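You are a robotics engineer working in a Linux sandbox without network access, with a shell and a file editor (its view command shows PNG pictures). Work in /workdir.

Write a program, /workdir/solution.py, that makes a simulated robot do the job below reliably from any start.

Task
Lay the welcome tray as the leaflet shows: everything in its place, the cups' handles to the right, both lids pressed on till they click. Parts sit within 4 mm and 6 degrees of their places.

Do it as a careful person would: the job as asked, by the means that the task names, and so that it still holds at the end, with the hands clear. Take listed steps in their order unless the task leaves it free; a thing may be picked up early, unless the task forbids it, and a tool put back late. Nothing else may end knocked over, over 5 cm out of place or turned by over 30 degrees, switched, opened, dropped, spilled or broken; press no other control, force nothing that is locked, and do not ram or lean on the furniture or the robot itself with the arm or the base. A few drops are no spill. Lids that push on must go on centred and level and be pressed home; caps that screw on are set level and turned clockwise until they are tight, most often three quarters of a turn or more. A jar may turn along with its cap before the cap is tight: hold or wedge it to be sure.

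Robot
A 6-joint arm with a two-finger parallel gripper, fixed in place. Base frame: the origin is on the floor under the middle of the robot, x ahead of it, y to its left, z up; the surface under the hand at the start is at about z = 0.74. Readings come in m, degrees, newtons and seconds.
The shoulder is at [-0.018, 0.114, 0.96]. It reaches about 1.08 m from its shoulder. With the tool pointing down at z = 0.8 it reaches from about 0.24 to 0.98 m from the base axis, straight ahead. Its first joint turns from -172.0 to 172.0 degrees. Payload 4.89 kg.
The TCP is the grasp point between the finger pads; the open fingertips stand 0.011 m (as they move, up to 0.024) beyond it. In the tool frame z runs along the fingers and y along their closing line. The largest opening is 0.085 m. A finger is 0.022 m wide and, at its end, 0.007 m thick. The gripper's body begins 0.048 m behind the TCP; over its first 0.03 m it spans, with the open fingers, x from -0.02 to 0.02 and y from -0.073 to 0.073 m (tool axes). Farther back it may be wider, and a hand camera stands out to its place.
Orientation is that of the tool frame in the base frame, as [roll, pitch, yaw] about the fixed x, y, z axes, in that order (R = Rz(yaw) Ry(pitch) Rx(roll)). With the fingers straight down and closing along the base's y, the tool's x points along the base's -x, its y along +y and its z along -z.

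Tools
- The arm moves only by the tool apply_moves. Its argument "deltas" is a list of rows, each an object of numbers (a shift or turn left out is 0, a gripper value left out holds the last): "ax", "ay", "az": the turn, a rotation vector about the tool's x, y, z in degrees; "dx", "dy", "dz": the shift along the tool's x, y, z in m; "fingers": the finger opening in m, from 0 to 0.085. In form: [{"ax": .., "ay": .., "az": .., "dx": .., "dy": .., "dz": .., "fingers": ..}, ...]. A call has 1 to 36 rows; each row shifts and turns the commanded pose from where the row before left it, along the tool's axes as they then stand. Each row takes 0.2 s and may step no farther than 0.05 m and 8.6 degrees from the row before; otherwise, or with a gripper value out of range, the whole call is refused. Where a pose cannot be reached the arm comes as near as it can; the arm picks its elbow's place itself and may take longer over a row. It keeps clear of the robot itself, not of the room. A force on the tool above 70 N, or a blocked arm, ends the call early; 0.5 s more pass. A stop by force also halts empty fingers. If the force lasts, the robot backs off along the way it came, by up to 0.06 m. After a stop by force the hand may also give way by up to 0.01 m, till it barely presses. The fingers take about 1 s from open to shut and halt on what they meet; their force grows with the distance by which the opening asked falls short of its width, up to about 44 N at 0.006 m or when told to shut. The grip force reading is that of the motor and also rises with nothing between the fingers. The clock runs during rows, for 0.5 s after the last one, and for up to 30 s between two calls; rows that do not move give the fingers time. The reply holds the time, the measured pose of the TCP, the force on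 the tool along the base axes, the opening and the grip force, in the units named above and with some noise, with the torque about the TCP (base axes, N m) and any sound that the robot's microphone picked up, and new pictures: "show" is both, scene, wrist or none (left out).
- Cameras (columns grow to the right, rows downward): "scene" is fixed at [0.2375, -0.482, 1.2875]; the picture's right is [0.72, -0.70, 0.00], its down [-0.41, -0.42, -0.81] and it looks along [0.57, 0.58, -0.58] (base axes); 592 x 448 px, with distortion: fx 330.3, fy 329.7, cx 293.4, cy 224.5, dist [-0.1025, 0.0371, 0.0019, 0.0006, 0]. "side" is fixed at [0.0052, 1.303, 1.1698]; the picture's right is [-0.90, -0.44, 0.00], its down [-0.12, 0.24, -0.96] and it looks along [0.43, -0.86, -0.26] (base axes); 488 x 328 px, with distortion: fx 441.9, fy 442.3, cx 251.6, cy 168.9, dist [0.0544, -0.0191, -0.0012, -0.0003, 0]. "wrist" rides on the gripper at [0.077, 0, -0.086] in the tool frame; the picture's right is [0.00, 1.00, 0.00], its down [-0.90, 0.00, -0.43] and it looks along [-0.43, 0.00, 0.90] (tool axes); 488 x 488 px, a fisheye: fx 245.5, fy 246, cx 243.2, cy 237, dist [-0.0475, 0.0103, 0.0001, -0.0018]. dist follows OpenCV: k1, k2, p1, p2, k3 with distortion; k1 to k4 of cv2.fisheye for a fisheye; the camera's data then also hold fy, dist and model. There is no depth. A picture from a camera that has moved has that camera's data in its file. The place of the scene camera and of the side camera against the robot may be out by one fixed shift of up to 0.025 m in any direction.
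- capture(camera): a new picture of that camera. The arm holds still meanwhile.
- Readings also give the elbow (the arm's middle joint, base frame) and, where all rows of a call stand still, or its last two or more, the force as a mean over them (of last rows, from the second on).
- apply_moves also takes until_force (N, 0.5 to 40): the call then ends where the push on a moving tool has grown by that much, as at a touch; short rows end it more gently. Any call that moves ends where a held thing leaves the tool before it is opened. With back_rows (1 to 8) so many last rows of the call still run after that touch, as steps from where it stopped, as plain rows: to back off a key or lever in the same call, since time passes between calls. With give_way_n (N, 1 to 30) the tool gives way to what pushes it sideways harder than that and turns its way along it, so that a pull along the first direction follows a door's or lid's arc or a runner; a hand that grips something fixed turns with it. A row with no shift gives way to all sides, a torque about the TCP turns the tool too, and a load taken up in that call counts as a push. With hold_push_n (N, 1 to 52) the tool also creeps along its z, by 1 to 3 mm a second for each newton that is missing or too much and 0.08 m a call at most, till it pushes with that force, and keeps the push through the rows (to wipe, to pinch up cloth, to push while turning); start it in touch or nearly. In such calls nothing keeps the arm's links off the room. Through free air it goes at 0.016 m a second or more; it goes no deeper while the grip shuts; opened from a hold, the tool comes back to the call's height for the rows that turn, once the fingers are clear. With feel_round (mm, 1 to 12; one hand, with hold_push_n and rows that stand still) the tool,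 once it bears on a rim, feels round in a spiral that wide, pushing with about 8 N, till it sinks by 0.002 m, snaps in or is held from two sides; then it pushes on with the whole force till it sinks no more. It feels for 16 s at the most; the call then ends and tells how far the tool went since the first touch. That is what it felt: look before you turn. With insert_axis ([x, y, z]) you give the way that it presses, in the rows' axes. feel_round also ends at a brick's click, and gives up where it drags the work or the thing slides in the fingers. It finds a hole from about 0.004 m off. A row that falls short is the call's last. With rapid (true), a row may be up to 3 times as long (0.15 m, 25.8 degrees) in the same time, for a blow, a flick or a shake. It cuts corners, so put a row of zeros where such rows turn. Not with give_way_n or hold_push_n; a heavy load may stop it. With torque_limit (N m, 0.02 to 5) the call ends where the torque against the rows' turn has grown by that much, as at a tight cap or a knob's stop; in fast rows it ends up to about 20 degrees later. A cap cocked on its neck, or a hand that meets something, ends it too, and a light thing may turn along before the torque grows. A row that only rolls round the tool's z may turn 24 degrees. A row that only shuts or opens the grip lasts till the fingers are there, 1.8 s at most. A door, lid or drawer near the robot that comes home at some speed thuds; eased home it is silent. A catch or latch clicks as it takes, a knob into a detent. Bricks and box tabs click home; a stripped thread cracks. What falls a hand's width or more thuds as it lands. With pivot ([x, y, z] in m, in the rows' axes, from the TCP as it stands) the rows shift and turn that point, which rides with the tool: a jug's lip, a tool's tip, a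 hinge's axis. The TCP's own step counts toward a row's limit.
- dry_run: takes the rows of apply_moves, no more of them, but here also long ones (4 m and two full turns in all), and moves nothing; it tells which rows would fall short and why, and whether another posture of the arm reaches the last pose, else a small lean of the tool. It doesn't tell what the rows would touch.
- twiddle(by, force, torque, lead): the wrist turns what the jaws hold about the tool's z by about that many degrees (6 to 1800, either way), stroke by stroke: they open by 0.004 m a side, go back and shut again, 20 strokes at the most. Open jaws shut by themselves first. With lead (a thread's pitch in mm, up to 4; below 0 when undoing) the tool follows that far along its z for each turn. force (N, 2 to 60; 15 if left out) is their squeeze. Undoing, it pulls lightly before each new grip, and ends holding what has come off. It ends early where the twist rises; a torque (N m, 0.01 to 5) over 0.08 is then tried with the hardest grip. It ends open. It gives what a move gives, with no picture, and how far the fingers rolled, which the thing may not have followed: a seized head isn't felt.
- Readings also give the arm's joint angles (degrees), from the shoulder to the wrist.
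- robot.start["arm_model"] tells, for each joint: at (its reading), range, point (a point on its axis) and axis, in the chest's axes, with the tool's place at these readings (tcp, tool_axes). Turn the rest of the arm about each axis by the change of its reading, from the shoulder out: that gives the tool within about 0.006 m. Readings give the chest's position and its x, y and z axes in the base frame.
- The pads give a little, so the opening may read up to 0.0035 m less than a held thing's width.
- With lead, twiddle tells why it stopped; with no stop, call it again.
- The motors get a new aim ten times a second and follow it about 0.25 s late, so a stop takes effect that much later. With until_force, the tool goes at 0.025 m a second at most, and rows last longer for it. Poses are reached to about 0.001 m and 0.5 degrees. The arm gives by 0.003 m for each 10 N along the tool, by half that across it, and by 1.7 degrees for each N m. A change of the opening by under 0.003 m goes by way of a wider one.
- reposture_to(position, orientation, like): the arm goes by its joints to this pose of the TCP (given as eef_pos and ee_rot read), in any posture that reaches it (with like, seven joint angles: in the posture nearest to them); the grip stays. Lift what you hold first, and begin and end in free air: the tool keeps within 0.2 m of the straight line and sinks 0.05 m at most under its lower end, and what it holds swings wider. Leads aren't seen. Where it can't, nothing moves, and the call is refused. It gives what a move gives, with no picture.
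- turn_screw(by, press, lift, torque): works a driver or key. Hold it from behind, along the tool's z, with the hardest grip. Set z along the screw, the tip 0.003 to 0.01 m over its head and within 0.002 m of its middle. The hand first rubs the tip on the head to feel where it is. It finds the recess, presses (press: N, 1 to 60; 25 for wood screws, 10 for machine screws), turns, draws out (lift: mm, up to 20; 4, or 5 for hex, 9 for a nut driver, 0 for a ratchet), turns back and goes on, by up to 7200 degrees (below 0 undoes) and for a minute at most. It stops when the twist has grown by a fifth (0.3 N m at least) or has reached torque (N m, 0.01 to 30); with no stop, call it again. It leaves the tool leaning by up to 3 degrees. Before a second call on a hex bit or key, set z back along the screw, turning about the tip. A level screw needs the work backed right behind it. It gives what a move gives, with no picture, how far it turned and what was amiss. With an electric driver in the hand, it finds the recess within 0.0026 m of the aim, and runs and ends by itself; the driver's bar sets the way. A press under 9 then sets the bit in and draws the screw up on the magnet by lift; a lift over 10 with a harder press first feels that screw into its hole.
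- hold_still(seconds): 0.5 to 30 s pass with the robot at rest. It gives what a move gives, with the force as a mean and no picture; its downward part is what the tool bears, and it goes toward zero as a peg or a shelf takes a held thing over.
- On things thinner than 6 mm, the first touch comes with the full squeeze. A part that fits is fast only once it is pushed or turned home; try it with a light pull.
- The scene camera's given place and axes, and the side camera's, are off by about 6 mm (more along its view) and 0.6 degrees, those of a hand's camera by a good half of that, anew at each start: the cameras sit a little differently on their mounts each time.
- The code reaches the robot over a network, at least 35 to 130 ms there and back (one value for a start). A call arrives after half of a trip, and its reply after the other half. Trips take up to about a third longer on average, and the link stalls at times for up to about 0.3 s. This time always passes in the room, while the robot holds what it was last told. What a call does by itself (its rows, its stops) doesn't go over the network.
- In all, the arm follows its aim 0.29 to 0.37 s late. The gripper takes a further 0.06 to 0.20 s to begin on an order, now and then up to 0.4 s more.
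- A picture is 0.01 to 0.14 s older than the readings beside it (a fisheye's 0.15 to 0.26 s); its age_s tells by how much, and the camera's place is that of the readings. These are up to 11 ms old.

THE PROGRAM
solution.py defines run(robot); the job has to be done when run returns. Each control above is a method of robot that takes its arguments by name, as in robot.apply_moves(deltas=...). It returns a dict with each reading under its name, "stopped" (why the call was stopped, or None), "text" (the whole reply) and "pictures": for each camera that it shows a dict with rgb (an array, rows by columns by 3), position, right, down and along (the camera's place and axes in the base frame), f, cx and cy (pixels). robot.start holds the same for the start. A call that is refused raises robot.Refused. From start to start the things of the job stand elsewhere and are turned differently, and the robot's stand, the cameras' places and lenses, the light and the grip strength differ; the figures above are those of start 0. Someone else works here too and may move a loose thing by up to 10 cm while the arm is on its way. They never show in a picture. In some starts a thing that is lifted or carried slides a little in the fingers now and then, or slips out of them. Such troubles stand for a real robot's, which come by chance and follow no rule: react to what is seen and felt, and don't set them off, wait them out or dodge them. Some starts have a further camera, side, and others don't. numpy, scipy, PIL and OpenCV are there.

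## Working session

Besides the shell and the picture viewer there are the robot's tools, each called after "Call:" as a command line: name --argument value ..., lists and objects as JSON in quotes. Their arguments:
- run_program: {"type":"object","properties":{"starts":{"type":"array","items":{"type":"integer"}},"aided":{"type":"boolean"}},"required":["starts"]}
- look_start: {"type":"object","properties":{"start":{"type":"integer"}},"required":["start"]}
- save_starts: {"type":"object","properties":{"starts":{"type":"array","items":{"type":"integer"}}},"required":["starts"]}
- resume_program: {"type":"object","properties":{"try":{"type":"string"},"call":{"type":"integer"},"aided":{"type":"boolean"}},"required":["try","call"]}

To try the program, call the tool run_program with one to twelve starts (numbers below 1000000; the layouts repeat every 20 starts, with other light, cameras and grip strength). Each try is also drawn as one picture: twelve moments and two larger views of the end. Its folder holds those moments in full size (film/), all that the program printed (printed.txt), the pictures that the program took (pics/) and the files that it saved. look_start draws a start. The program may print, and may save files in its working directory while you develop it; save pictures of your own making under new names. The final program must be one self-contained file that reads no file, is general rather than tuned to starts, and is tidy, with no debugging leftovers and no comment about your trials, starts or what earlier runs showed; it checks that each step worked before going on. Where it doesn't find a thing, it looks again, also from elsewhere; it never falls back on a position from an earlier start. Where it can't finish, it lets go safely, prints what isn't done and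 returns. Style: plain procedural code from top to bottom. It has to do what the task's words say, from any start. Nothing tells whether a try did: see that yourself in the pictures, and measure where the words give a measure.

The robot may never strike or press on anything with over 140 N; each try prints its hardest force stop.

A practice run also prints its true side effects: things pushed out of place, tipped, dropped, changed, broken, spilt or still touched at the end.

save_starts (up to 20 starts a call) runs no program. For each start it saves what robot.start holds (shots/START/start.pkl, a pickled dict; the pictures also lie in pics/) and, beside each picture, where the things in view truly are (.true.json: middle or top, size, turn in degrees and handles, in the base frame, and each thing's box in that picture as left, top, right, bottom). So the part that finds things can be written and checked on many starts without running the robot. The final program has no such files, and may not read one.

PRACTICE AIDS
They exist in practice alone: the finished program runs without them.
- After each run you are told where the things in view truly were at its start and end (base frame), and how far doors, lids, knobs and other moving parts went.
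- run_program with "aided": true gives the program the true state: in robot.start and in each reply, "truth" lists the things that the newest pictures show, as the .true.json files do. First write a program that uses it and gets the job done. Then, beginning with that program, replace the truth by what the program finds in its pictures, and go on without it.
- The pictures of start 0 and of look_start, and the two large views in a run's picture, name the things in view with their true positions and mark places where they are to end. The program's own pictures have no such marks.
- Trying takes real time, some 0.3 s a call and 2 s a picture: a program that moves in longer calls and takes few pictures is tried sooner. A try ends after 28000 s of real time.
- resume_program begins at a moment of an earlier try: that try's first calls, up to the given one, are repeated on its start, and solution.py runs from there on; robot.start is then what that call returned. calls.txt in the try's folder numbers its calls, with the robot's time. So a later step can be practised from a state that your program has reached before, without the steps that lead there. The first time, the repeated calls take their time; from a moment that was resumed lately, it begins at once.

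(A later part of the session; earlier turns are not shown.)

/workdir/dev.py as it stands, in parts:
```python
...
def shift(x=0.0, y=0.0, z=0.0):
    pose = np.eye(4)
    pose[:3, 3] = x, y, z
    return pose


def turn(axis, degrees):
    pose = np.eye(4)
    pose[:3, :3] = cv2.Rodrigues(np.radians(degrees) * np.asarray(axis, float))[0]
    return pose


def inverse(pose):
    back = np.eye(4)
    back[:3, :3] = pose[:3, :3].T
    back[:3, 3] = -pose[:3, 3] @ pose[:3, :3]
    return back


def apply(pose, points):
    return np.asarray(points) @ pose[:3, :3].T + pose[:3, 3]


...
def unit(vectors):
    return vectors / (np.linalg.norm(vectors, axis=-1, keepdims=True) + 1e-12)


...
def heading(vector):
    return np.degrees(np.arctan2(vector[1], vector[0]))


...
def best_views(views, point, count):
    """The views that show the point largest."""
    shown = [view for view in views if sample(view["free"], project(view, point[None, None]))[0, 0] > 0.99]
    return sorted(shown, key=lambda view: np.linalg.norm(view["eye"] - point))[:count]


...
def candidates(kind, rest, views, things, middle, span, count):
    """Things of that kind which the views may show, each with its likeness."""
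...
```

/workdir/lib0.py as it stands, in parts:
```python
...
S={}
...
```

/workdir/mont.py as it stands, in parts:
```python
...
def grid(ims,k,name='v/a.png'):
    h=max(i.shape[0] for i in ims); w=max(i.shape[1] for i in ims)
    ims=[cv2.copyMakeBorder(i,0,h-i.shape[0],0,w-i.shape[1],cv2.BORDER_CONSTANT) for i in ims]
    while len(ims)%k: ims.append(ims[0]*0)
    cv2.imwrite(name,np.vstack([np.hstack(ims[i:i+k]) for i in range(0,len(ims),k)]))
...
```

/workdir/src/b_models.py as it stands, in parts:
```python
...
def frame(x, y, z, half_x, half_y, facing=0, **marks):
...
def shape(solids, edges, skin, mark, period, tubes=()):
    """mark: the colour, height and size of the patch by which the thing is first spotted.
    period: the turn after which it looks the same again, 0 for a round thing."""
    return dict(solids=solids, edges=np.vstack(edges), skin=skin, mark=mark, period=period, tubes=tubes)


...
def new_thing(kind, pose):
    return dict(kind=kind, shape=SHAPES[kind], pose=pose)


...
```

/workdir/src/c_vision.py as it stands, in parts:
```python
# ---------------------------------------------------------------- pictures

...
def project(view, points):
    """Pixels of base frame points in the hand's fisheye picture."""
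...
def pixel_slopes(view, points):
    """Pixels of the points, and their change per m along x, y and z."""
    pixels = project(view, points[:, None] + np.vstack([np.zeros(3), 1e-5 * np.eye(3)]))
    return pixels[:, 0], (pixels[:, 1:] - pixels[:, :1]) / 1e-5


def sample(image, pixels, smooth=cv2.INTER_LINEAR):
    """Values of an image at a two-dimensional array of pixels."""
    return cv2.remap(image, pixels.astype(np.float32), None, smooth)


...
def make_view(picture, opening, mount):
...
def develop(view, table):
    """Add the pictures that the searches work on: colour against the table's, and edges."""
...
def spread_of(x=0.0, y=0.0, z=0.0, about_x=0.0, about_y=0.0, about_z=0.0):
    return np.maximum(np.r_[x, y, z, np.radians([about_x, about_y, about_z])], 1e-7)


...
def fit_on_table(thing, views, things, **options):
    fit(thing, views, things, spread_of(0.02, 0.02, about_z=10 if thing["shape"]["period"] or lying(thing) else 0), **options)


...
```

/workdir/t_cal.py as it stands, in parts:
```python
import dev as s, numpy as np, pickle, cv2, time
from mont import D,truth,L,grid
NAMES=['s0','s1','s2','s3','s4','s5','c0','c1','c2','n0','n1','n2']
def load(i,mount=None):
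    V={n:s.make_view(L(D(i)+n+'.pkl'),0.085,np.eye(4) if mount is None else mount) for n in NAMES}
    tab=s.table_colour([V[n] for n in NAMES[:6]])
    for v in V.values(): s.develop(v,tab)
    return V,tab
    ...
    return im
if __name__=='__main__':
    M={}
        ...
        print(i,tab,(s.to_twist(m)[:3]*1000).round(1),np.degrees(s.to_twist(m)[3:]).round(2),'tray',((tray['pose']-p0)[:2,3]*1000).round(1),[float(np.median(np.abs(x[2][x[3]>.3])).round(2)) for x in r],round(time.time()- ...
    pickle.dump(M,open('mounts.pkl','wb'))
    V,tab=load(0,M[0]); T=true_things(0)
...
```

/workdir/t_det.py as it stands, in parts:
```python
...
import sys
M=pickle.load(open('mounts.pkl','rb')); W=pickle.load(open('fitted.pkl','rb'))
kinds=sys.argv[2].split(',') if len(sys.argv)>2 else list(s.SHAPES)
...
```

```bash
cd /workdir && cat > tomo.py <<'E'
from t_cal import *
import glob
M=pickle.load(open('mounts.pkl','rb')); W=pickle.load(open('fitted.pkl','rb'))
def views0():
    V,tab=load(0,M[0]); out=dict(V)
    for f in sorted(glob.glob('runs/00[567]_start0/*.pkl')):
        try: r=pickle.load(open(f,'rb')); p=r['pictures']['wrist']
        except Exception as e: continue
        out[f.split('/')[-1][:-4]]=s.develop(s.make_view(p,r['reading']['opening'],M[0]),tab)
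    return out
def tomo(obs,path,A,Zs,res=0.0001,key='tones'):
    """obs: (pose,view); path(a,z)->points(n,3),tangent(n,3) local"""
    a=np.arange(*A,res); z=np.arange(*Zs,res)[::-1]
    acc=0;n=0
    for P,v in obs:
        if 'g' not in v:
            t=v['tones']; lv=cv2.GaussianBlur(t[...,0],(0,0),2)[...,None]+0.15
            v['g']=[cv2.Sobel(t,cv2.CV_32F,*o,ksize=1)/2/lv for o in ((1,0),(0,1))]
        for o,out,tan in path:
            pts=np.array(o)+a[None,:,None]*np.array(out)+z[:,None,None]*s.Z
            c=s.apply(P,pts[len(z)//2,len(a)//2][None])
            px,sl=s.pixel_slopes(v,c)
            if s.sample(v['free'],px[None])[0,0]<.99: continue
            al=s.unit((P[:3,:3]@np.array(tan,float))@sl[0]); nr=np.array([al[1],-al[0]])
            if 'flt' in tomo.__dict__ and not tomo.flt(P,v,c[0],P[:3,:3]@np.array(out,float)): continue
            q=s.project(v,s.apply(P,pts))
            g=np.linalg.norm(nr[0]*s.sample(v['g'][0],q,cv2.INTER_CUBIC)+nr[1]*s.sample(v['g'][1],q,cv2.INTER_CUBIC),axis=2)
            w=1/np.linalg.norm(c-v['eye'])**2
            acc=acc+w*g/(g+0.06);n+=w
    im=acc/n
    mx=(im==cv2.dilate(im,np.ones((9,9))))&(im>0.55*im.max())
    pk=sorted([(round(float(im[i,j]),2),round(a[j]*1000,1),round(z[i]*1000,1)) for i,j in zip(*np.nonzero(mx))],reverse=True)[:10]
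    o=cv2.applyColorMap((255*(im/im.max())**2).astype(np.uint8),cv2.COLORMAP_INFERNO)
    for j in range(len(a)):
        if abs(a[j]/0.005-round(a[j]/0.005))<res/0.01: o[::6,j]=160; cv2.putText(o,'%d'%round(a[j]*1000),(j+1,len(z)-2),0,.35,(255,255,255))
    for i in range(len(z)):
        if abs(z[i]/0.005-round(z[i]/0.005))<res/0.01: o[i,::6]=160; cv2.putText(o,'%d'%round(z[i]*1000),(0,i-1),0,.35,(255,255,255))
    o[:,0]=255;o[0]=255
    print([(p[0],float(p[1]),float(p[2])) for p in pk])
    return o
RING=[((0,0,0),(np.cos(t),np.sin(t),0),(-np.sin(t),np.cos(t),0)) for t in np.linspace(0,6.283,16,endpoint=False)]
def LINE(out,tan,us,o=(0,0,0),both=True): return [(np.array(o)+u*np.array(tan),sg*np.array(out),tan) for u in us for sg in ((1,-1) if both else (1,))]
E
cat > t1.py <<'E'
from tomo import *
V=views0(); print(list(V))
obs={k:[] for k in ('lid','milk','coffee canister','sugar canister','cup')}
for i in (0,2,4,5,9,13):
    if i: V,_=load(i,M[i])
    T=[s.new_thing(k,P) for k,P in W[i]]
    T+=s.candidates('lid',s.shift(z=s.TABLE),[V[n] for n in NAMES[:6]],[],T[0]['pose'][:3,3],0.65,10)[:2]
    for t in T:
        if t['kind'] in obs:
            vs=s.best_views(V.values(),t['pose'][:3,3]+[0,0,.02],5); s.fit_on_table(t,vs,T)
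            obs[t['kind']]+=[(t['pose'],v) for v in vs]
ims=[tomo(obs['lid'],RING,(0,.032),(-.002,.034)),tomo(obs['milk'],RING,(0.008,.026),(-.002,.034))]
for k in ('coffee canister','sugar canister'): ims.append(tomo(obs[k],RING,(0.012,.032),(.034,.07)))
ims.append(tomo(obs['cup'],RING,(0.018,.038),(.044,.08)))
tomo.flt=lambda P,v,c,out: s.unit(v['eye']-c)@out>0.15
ims2=[tomo(obs['lid'],RING,(0,.032),(-.002,.034)),tomo(obs['milk'],RING,(0.008,.026),(-.002,.034))]
for k in ('coffee canister','sugar canister'): ims2.append(tomo(obs[k],RING,(0.012,.032),(-.006,.03)))
ims2.append(tomo(obs['cup'],RING,(0.018,.038),(-.006,.03)))
grid([np.hstack([x[:360] for x in ims]),np.hstack([x[:360] for x in ims2])],1)
E
python3 t1.py
```

```text
['s0', 's1', 's2', 's3', 's4', 's5', 'c0', 'c1', 'c2', 'n0', 'n1', 'n2', 'tr0', 'tr1', 'tr10', 'tr11', 'tr2', 'tr3', 'tr4', 'tr5', 'tr6', 'tr7', 'tr8', 'tr9', 'dv0', 'dv1', 'dv2', 'dv3', 'op0', 'op20', 'op40', 'op60', 'op85', 'rk0', 'rk1', 'rk2', 'rk3', 'sp0', 'sp1', 'sp2', 'sp3', 'sp4', 'sp5', 'ld0', 'ld1', 'ld2', 'w0', 'w45', 'w85']
[(0.64, 24.5, 13.5), (0.6, 7.4, 26.2), (0.5, 0.2, 10.8), (0.49, 7.7, 13.2), (0.49, 6.9, 10.6), (0.48, 3.1, 2.5), (0.48, 2.9, 1.6), (0.47, 4.5, 5.4), (0.47, 0.0, 14.6), (0.46, 1.8, 4.7)]
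[(0.8, 14.2, 28.3), (0.78, 18.4, 28.4), (0.7, 15.8, 31.2), (0.5, 17.2, 14.6), (0.49, 16.9, 12.7), (0.48, 16.1, 1.2), (0.46, 14.6, -1.2), (0.45, 19.4, 6.1)]
[(0.84, 20.6, 60.4), (0.71, 23.7, 59.8), (0.71, 23.7, 59.1), (0.55, 23.9, 35.3), (0.55, 23.6, 34.5), (0.53, 23.9, 44.6), (0.51, 21.7, 45.8), (0.49, 24.3, 48.6), (0.47, 15.0, 69.5)]
[(0.76, 20.6, 60.3), (0.61, 24.0, 59.9), (0.58, 23.0, 61.9), (0.49, 15.7, 52.8), (0.49, 15.7, 51.3), (0.48, 16.9, 49.4), (0.47, 24.6, 35.6), (0.47, 16.5, 56.0), (0.46, 18.7, 68.1), (0.45, 24.8, 47.1)]
[(0.7, 29.9, 72.2), (0.69, 27.0, 72.2), (0.68, 29.3, 73.9), (0.4, 30.6, 56.6), (0.4, 23.3, 57.4), (0.39, 21.6, 52.9), (0.39, 20.3, 50.0)]
[(0.72, 7.3, 25.8), (0.67, 24.6, 7.5), (0.67, 7.8, 13.6), (0.66, 23.6, 4.0), (0.65, 23.6, 12.5), (0.64, 22.2, 6.9), (0.63, 21.4, 2.7), (0.61, 4.8, 6.3), (0.61, 1.5, 12.3), (0.56, 1.6, -0.9)]
[(0.8, 14.1, 28.2), (0.78, 18.5, 28.6), (0.51, 14.5, -1.3)]
[(0.73, 23.6, 0.7), (0.54, 24.1, 27.8), (0.53, 22.1, 25.7), (0.52, 21.1, 29.9), (0.52, 20.5, 24.6), (0.49, 20.7, 27.9), (0.48, 17.6, 22.1), (0.48, 14.3, 20.1), (0.46, 17.9, 19.1), (0.46, 16.7, 22.7)]
[(0.46, 23.2, -0.2), (0.44, 24.7, 28.4), (0.43, 21.2, 25.6), (0.42, 22.1, 25.9), (0.41, 24.5, 4.1), (0.4, 27.9, 4.4), (0.39, 21.9, 29.9), (0.39, 21.5, 27.7), (0.38, 28.6, 7.9), (0.38, 28.3, 7.4)]
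[(0.56, 25.6, -1.1), (0.55, 27.8, 1.2), (0.52, 29.7, 8.4), (0.51, 30.2, 10.0), (0.46, 33.5, 6.1), (0.44, 35.3, 16.0), (0.43, 33.6, 13.0), (0.35, 35.4, 28.5), (0.35, 31.1, 25.2)]
```

View /workdir/v/a.png

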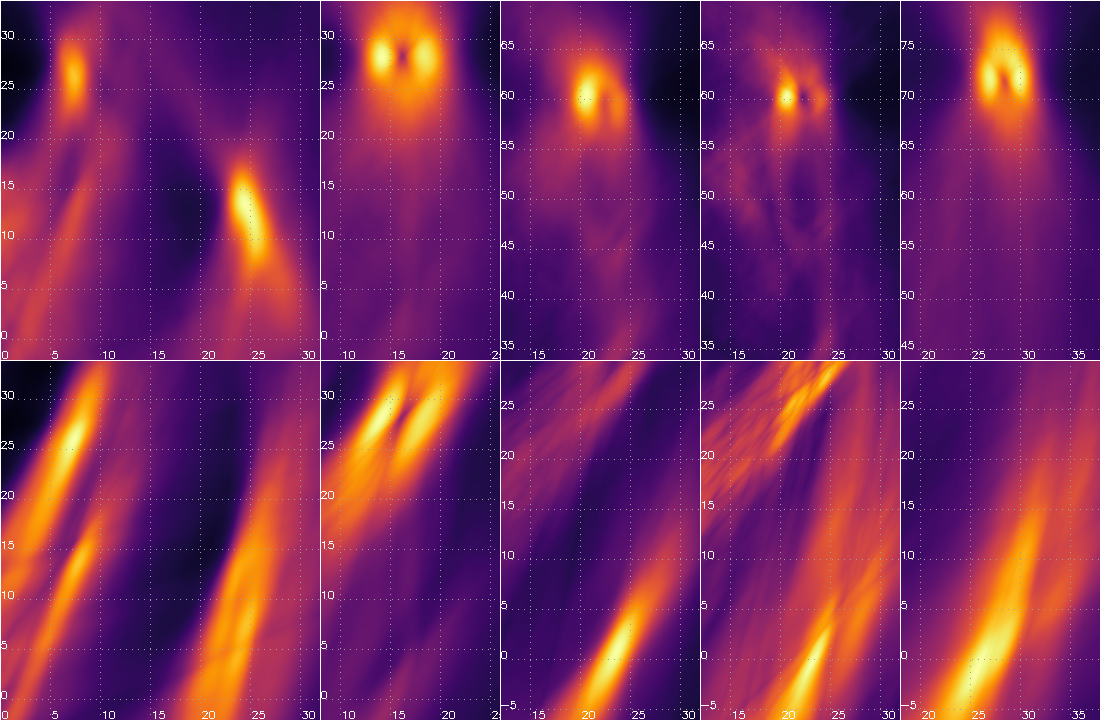

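```bash
cd /workdir && cat > t2.py <<'E'
from tomo import *
V=views0()
T=[s.new_thing(k,P) for k,P in W[0]]
for t in T:
    vs=s.best_views(V.values(),t['pose'][:3,3],8); p=t['pose'].copy(); s.fit_on_table(t,vs,T)
    if t['kind'] in('tray','rack','spoon','divider'): print(t['kind'],t['pose'][:3,3].round(4),s.heading(t['pose'][:,0]))
g=lambda k:[t['pose'] for t in T if t['kind']==k]
from mont import plane
def rect(name,P,z,w,h,res=0.0002):
    v=V[name]; a=np.arange(-w/2,w/2,res); b=np.arange(-h/2,h/2,res)[::-1]
    pts=np.stack(np.meshgrid(a,b,[z]),-1)[:,:,0]
    im=s.sample(v['rgb'],s.project(v,s.apply(P,pts)),cv2.INTER_CUBIC)[...,::-1]
    im=np.clip(255*(np.maximum(im,0)/np.percentile(im,99.5))**.8,0,255).astype(np.uint8)
    im=np.ascontiguousarray(im)
    for i in range(-9,10):
        for j in range(-9,10): cv2.circle(im,(int(round((w/2+i*.01)/res)),int(round((h/2-j*.01)/res))-1),3 if i==j==0 else 1,(255,0,255),-1)
    cv2.putText(im,name+' z%g'%(z*1000),(3,14),0,.5,(0,0,255))
    return im
if __name__=='__main__':
    sp=g('spoon'); S=sp[0].copy(); S[:3,3]=(sp[0][:3,3]+sp[1][:3,3])/2; S[2,3]=.74
    dv=g('divider'); Dv=dv[0].copy(); Dv[:3,3]=(dv[0][:3,3]+dv[1][:3,3])/2; Dv[2,3]=.74
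    for n in V:
        if n[:2] in('sp','dv','tr'): print(n,(s.apply(s.inverse({'sp':S,'dv':Dv,'tr':g('tray')[0]}[n[:2]]),V[n]['eye'])*1000).round())
    grid([rect('sp0',S,.004,.1,.13,.00025),rect('sp0',S,.019,.1,.13,.00025),rect('sp1',S,.017,.1,.13,.00025),rect('dv0',Dv,.016,.1,.13,.00025),rect('dv1',Dv,.016,.1,.13,.00025),rect('sp4',S,.010,.1,.13,.00025)],3)
E
python3 t2.py
```

```text
tray [0.59   0.0996 0.74  ] -87.36786266658328
rack [0.8724 0.4546 0.74  ] -144.90622337953147
divider [0.5185 0.5098 0.744 ] -89.80166850749974
divider [0.5185 0.4615 0.744 ] -90.04286507553066
spoon [ 0.4817 -0.2473  0.75  ] -89.94113071979397
spoon [ 0.4816 -0.2912  0.75  ] -90.10968683029243
tr0 [ -0. -39. 339.]
tr1 [-54.  -6. 318.]
tr10 [ 33. -89. 119.]
tr11 [-102.  -90.  119.]
tr2 [ -4.   9. 338.]
tr3 [ 50. -16. 319.]
tr4 [  1. -39. 298.]
tr5 [-95.  76. 168.]
tr6 [105.  67. 169.]
tr7 [ 97. -94. 169.]
tr8 [-102.  -87.  169.]
tr9 [ -46. -156.  111.]
dv0 [  4.   1. 194.]
dv1 [-114.   -3.  194.]
dv2 [   2. -117.  160.]
dv3 [  66. -216.  120.]
sp0 [  3.   2. 158.]
sp1 [107. -10. 131.]
sp2 [ -27. -150.  110.]
sp3 [-19. 140. 209.]
sp4 [ 64. 198. 208.]
sp5 [ 93.  39. 141.]
```

View /workdir/v/a.png

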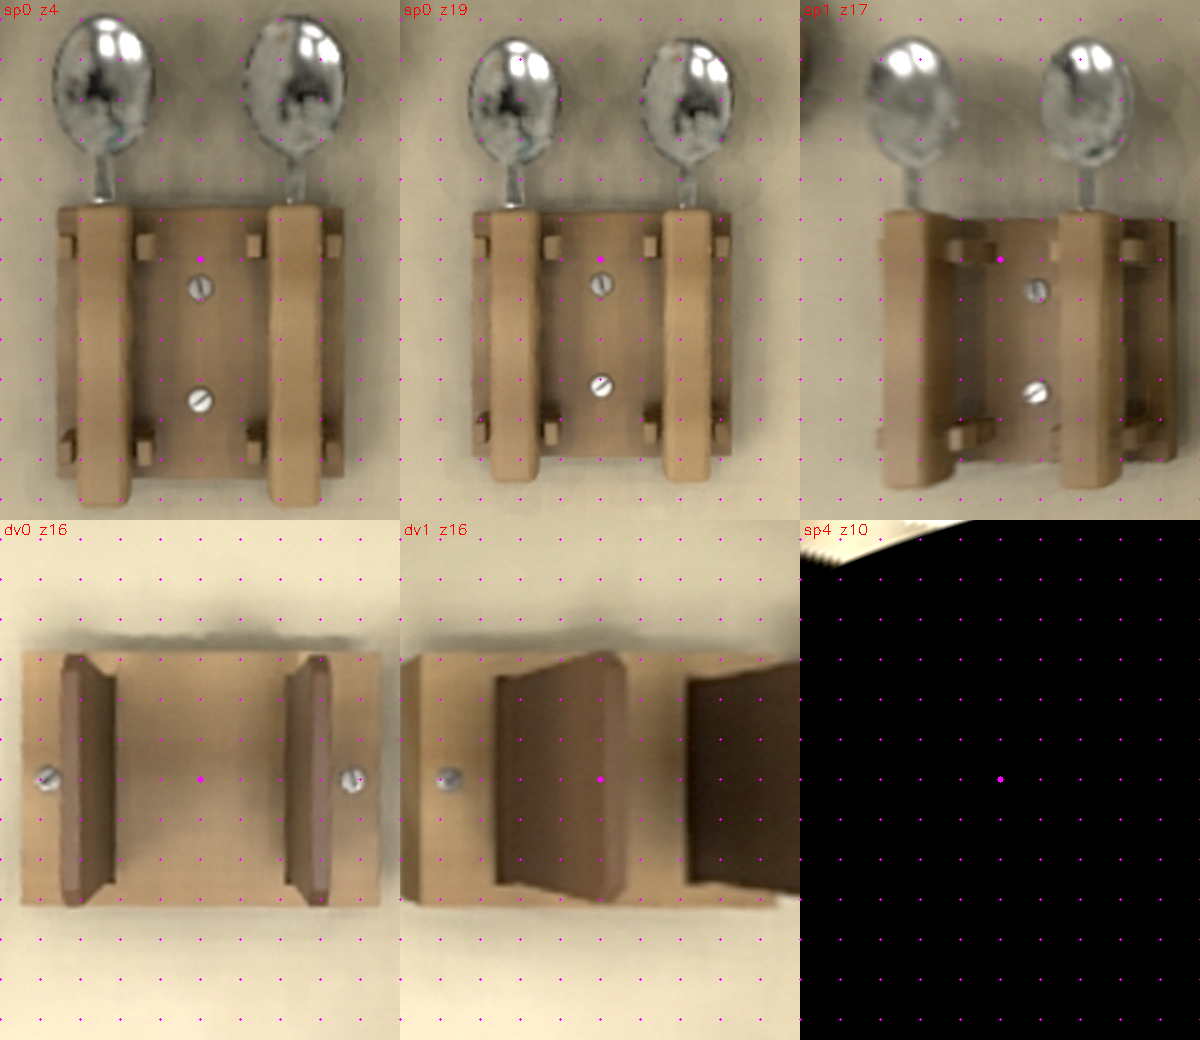

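```bash
cd /workdir && cat > t3.py <<'E'
from t2 import *
Tr=g('tray')[0]
ims=[rect('tr10',Tr@s.shift(-.042,-.09),.027,.06,.08),rect('tr11',Tr@s.shift(-.042,-.09),.027,.06,.08),rect('tr7',Tr@s.shift(.14,-.09),.027,.06,.08),rect('tr10',Tr@s.shift(.14,-.09),.027,.06,.08)]
def side(name,P,w,h,res=.0002): return rect(name,P@s.turn(s.X,90),0,w,h,res)
ims+=[side('tr9',Tr@s.shift(-.042,-.117,.017),.06,.08),side('tr9',Tr@s.shift(-.042,-.069,.017),.06,.08)]
sp=g('spoon')
ims+=[side('sp2',sp[0]@s.shift(0,-.048,0),.06,.08),side('sp1',sp[1]@s.turn(s.Z,90)@s.shift(.02,0,0),.06,.08)]
grid(ims,4)
E
python3 t3.py >/dev/null
```

```text
/workdir/t2.py:13: RuntimeWarning: invalid value encountered in divide
  im=np.clip(255*(np.maximum(im,0)/np.percentile(im,99.5))**.8,0,255).astype(np.uint8)
/workdir/t2.py:13: RuntimeWarning: invalid value encountered in cast
  im=np.clip(255*(np.maximum(im,0)/np.percentile(im,99.5))**.8,0,255).astype(np.uint8)
```

View /workdir/v/a.png

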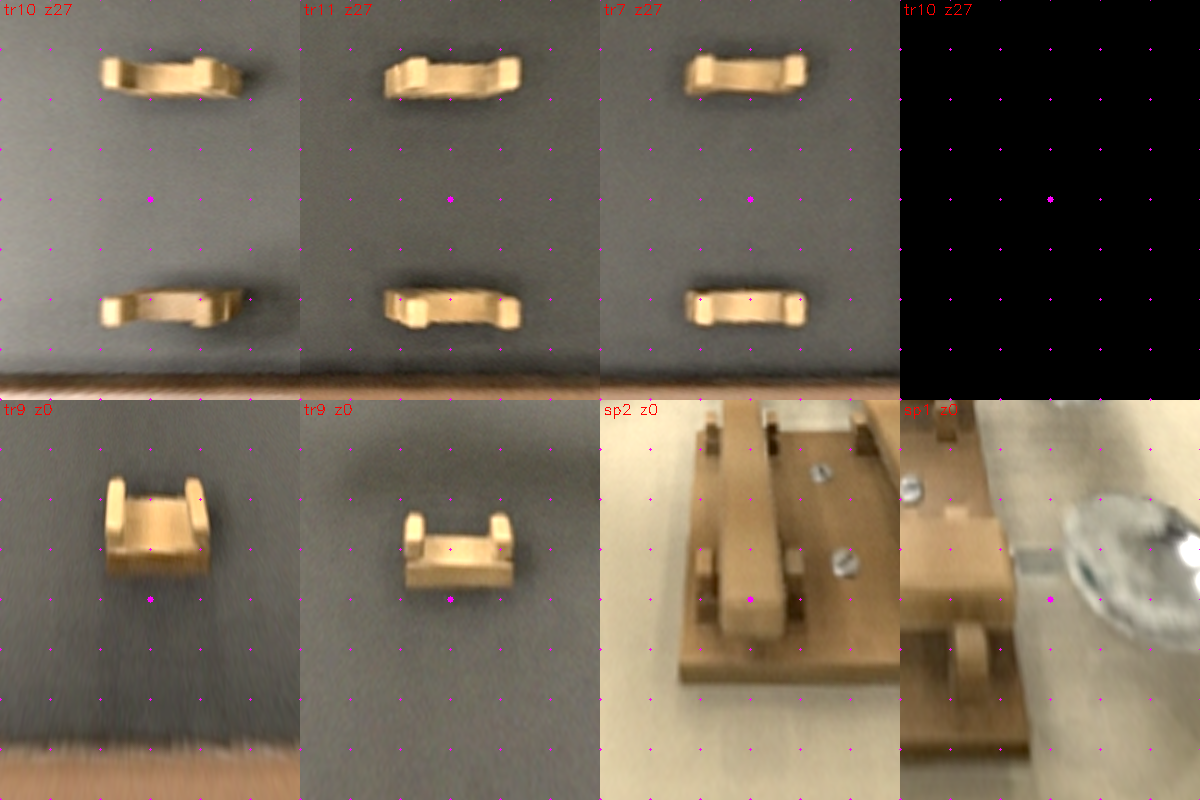

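```bash
cd /workdir && cat > t4.py <<'E'
from t2 import *
import t2
best=[]
for i in range(12):
    VV,_=load(i,M[i])
    for k,P in W[i]:
        if k=='cup':
            for n,v in VV.items():
                e=s.apply(s.inverse(P),v['eye'])-[.045,0,.04]; c=s.apply(P,np.array([[.045,0,.04]]))
                if s.sample(v['free'],s.project(v,c)[None])[0,0]>.99: best.append((abs(e[1])/np.linalg.norm(e)**2,e[2]/np.linalg.norm(e)**2*(e[0]>-.01),i,n,P,e))
ims=[]
for key,rot in ((0,90),(1,0)):
  for b in sorted(best,key=lambda b:-b[key])[:4]:
    VV,_=load(b[2],M[b[2]]); t2.V['x']=VV[b[3]]; print(b[2],b[3],b[5].round(3))
    ims.append(rect('x',b[4]@s.shift(.04,0,.04 if rot else .06)@s.turn(s.X,rot),0,.06,.08))
grid(ims,4)
ims=[]
for i in range(20):
    VV,_=load(i,M[i]); t2.V['x']=VV['s2']; tr=W[i][0][1]
    ims.append(rect('x',s.shift(.82,tr[1,3],.74)@s.turn(s.Z,-90),0,.6,.3,.002))
grid(ims,4,'v/b.png')
E
python3 t4.py 2>&1 | tail -8
```

```text
3 n0 [0.031 0.176 0.179]
8 n0 [-0.022 -0.238  0.178]
0 n0 [-0.067 -0.227  0.177]
2 n0 [ 0.021 -0.112  0.181]
4 n1 [ 0.061 -0.002  0.198]
11 n1 [ 0.016 -0.081  0.206]
0 n1 [ 0.01  -0.09   0.198]
8 n1 [ 0.072 -0.058  0.198]
```

View /workdir/v/a.png

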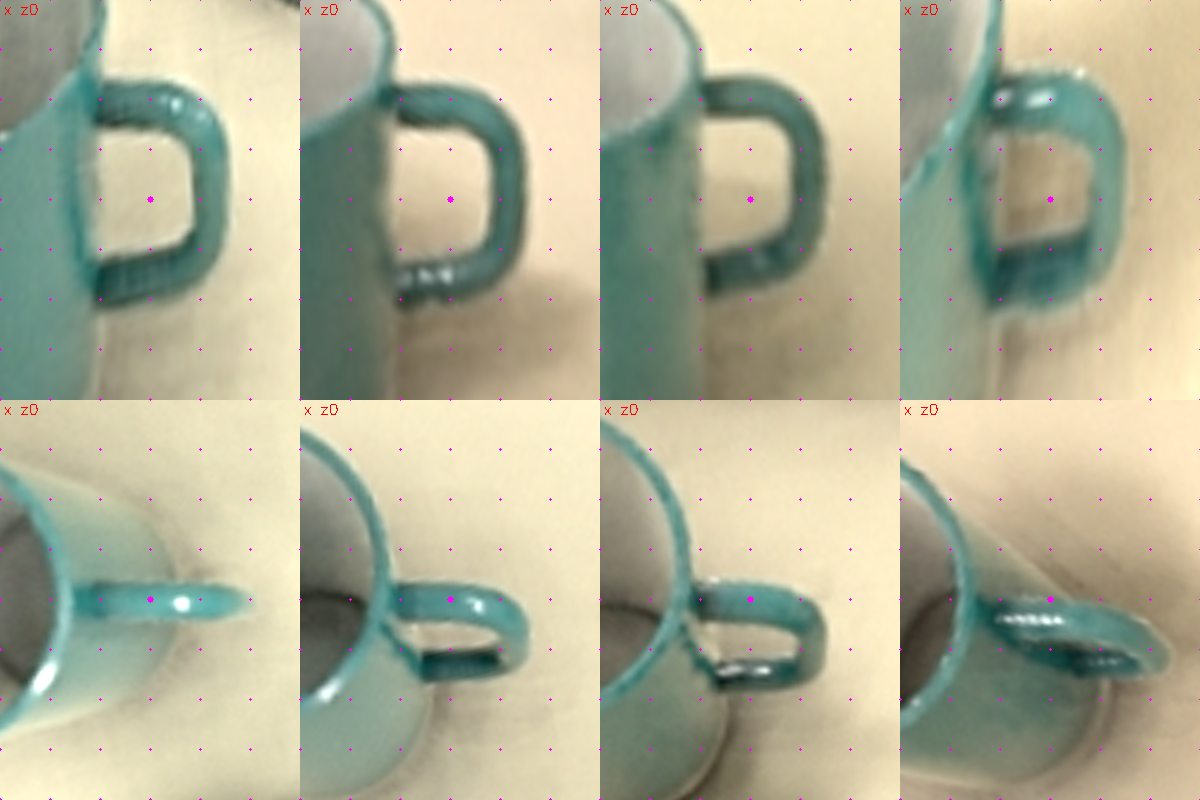

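View /workdir/v/b.png

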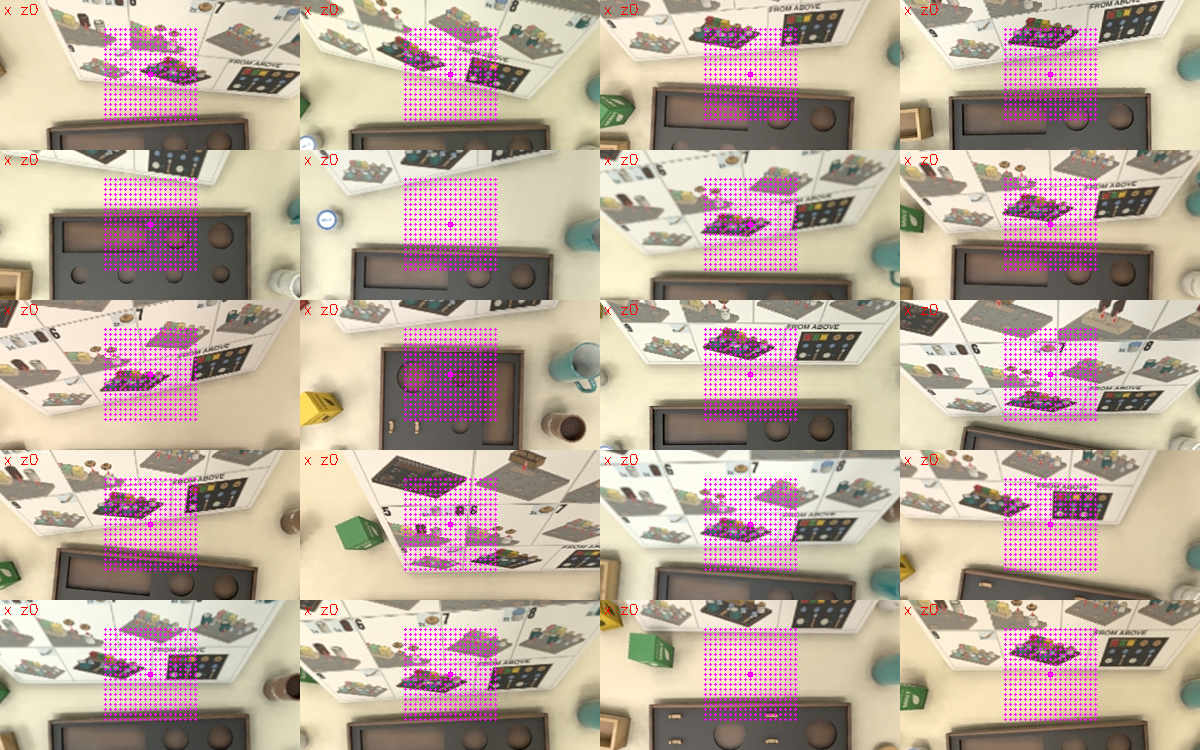

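```bash
cd /workdir && cat > t5.py <<'E'
from t2 import *
import t2
a,b=np.array([0.806,0.241,.74]),np.array([0.765,-0.173,.74])
P=s.shift(*(a+b)/2)@s.turn(s.Z,s.heading(b-a))@s.turn(s.X,55)@s.shift(0,.1485)
def r2(n):
    v=V[n]; A=np.arange(-.25,.25,.0008); B=np.arange(-.18,.18,.0008)[::-1]
    pts=np.stack(np.meshgrid(A,B,[0]),-1)[:,:,0]
    im=np.ascontiguousarray(s.sample(v['rgb'],s.project(v,s.apply(P,pts)),cv2.INTER_CUBIC)[...,::-1].clip(0,255).astype(np.uint8))
    for i in range(-5,6):
        for j in range(-3,4): cv2.circle(im,(int((.25+i*.05)/.0008),int((.18-j*.05)/.0008)),2,(255,0,255),-1)
    return im
grid([r2('s2'),r2('s5'),r2('s3'),gam(L(D(0)+'s1.pkl')['rgb'][:450,:,::-1])],2)
E
python3 t5.py 2>&1 | tail -0
```

```text
(no output)
```

View /workdir/v/a.png

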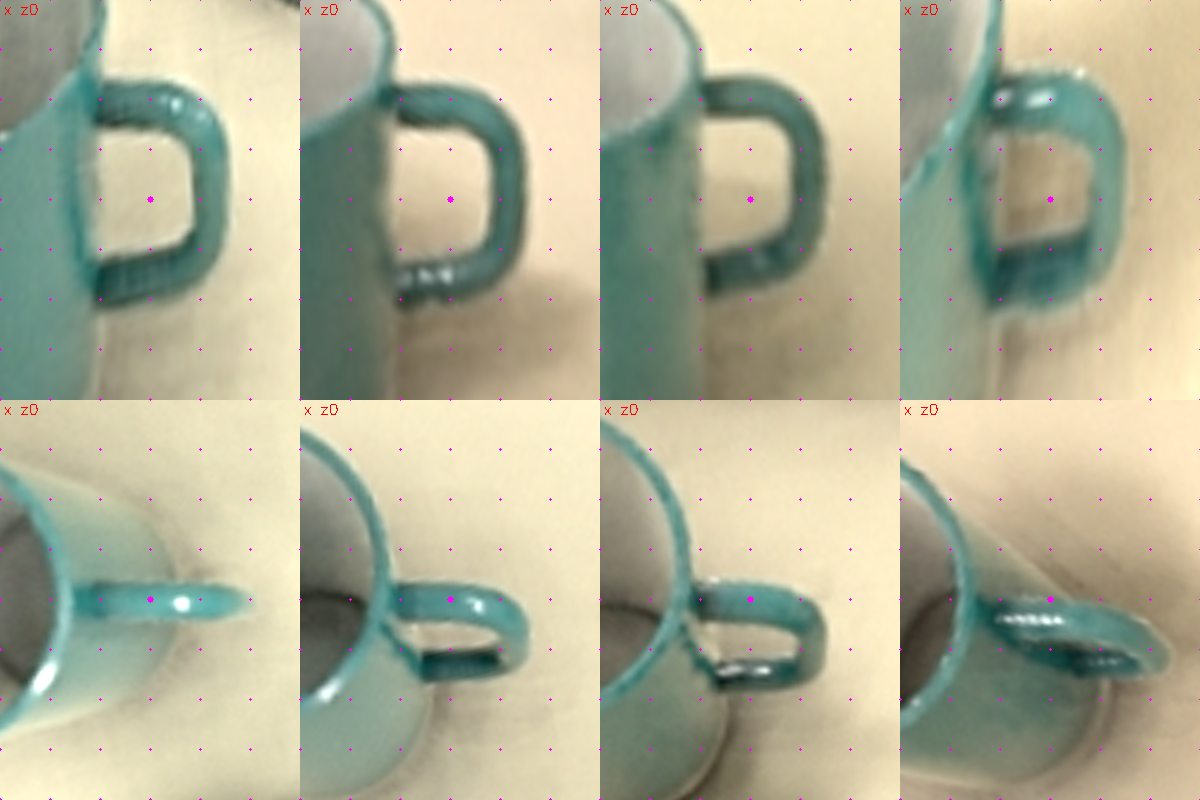

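```bash
cd /workdir && python3 t5.py 2>&1 | tail -3
```

```text
    grid([r2('s2'),r2('s5'),r2('s3'),gam(L(D(0)+'s1.pkl')['rgb'][:450,:,::-1])],2)
                                     ^^^
NameError: name 'gam' is not defined
```

View /workdir/v/a.png

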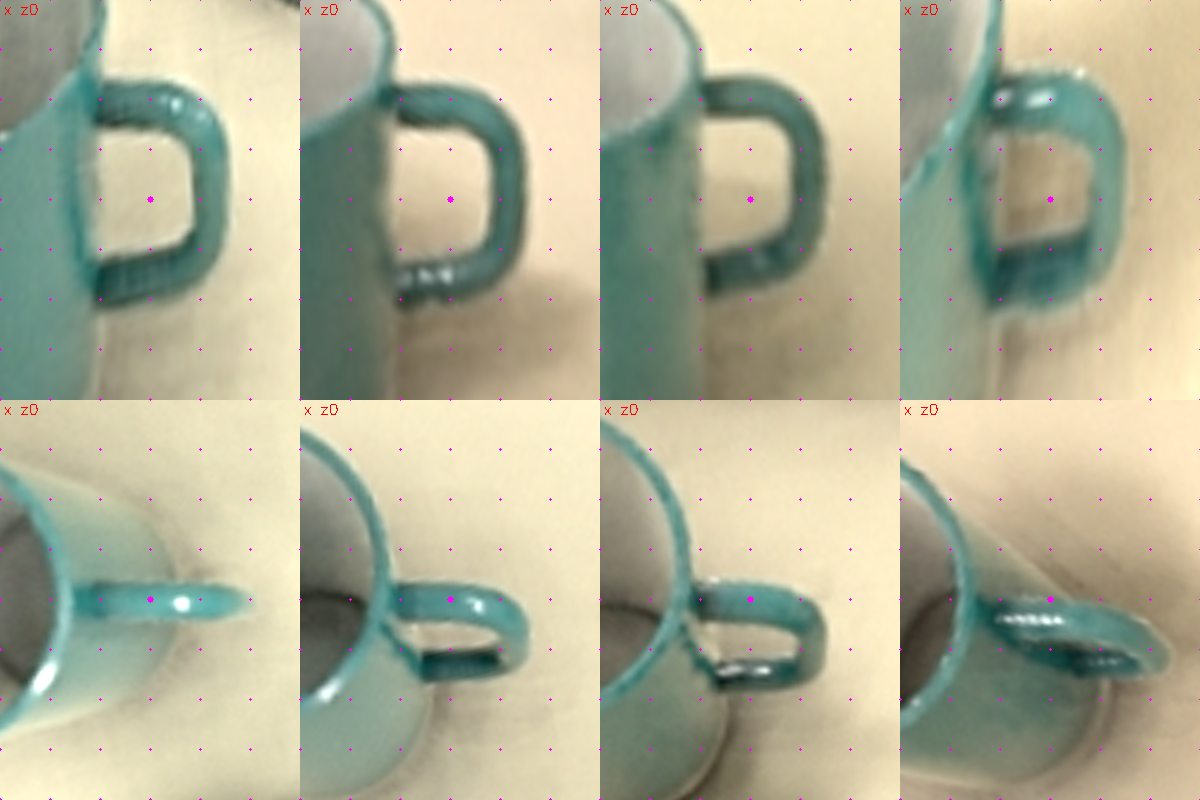

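```bash
cd /workdir && sed -i 's/^from mont import D,truth,L,grid/from mont import D,truth,L,grid,gam/' t_cal.py && rm v/a.png && python3 t5.py 2>&1 | tail -1
```

```text
spoon [ 0.4816 -0.2912  0.75  ] -90.10968683029243
```

View /workdir/v/a.png

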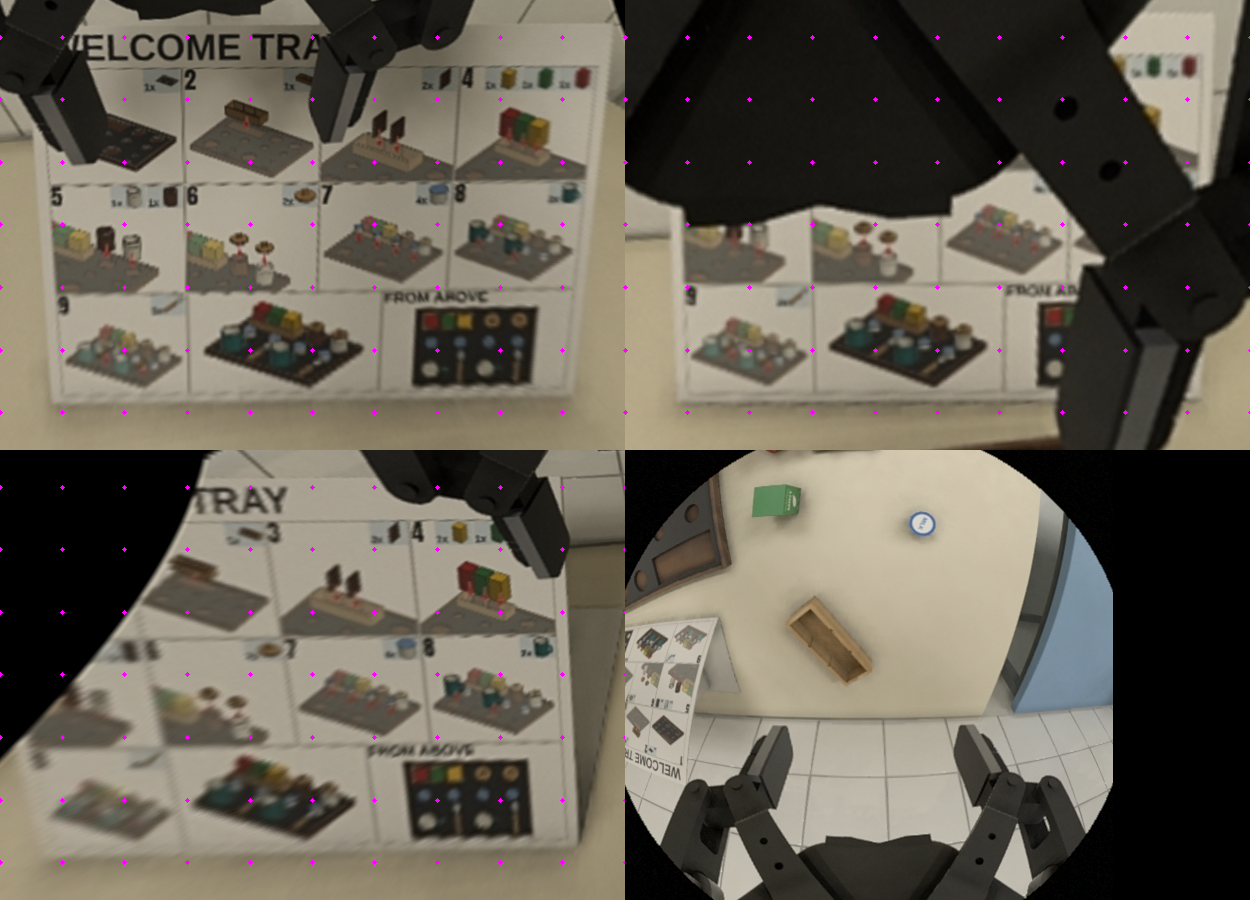

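```bash
cd /workdir && cat > t5.py <<'E'
from t2 import *
import t2
a,b=np.array([0.806,0.241,.74]),np.array([0.765,-0.173,.74])
P=s.shift(*(a+b)/2)@s.turn(s.Z,s.heading(b-a))@s.turn(s.X,59)@s.shift(0,.1485,.003)
sh=s.shape([s.box(0,0,-.002,-.001,.2,.14)],[s.frame(0,0,0,.21,.1485)],{},None,360)
t=dict(kind='x',shape=sh,pose=P)
s.fit(t,[V[n] for n in('s1','s2','s3','s5','s0','s4','c0','c1','n1')],[],s.spread_of(.02,.02,.02,10,10,10),reaches=(12,9,7,5,3,2,2))
P=t['pose']; print(P.round(4),np.degrees(np.arccos(P[2,2])),s.apply(P,[[0,-.1485,0],[0,.1485,0]]))
def r2(n):
    v=V[n]; A=np.arange(-.25,.25,.0008); B=np.arange(-.18,.18,.0008)[::-1]
    pts=np.stack(np.meshgrid(A,B,[0]),-1)[:,:,0]
    im=np.ascontiguousarray(s.sample(v['rgb'],s.project(v,s.apply(P,pts)),cv2.INTER_CUBIC)[...,::-1].clip(0,255).astype(np.uint8))
    for i in range(-5,6):
        for j in range(-3,4): cv2.circle(im,(int((.25+i*.05)/.0008),int((.18-j*.05)/.0008)),2,(255,0,255),-1)
    return im
grid([r2('s2'),r2('s3')],2)
E
python3 t5.py 2>&1 | tail -5
```

```text
[[-8.970e-02  5.016e-01 -8.605e-01  8.645e-01]
 [-9.960e-01 -4.480e-02  7.770e-02  2.540e-02]
 [ 4.000e-04  8.640e-01  5.036e-01  8.746e-01]
 [ 0.000e+00  0.000e+00  0.000e+00  1.000e+00]] 59.764146105366244 [[0.79005087 0.03208442 0.74626244]
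 [0.93901454 0.01876928 1.00285849]]
```

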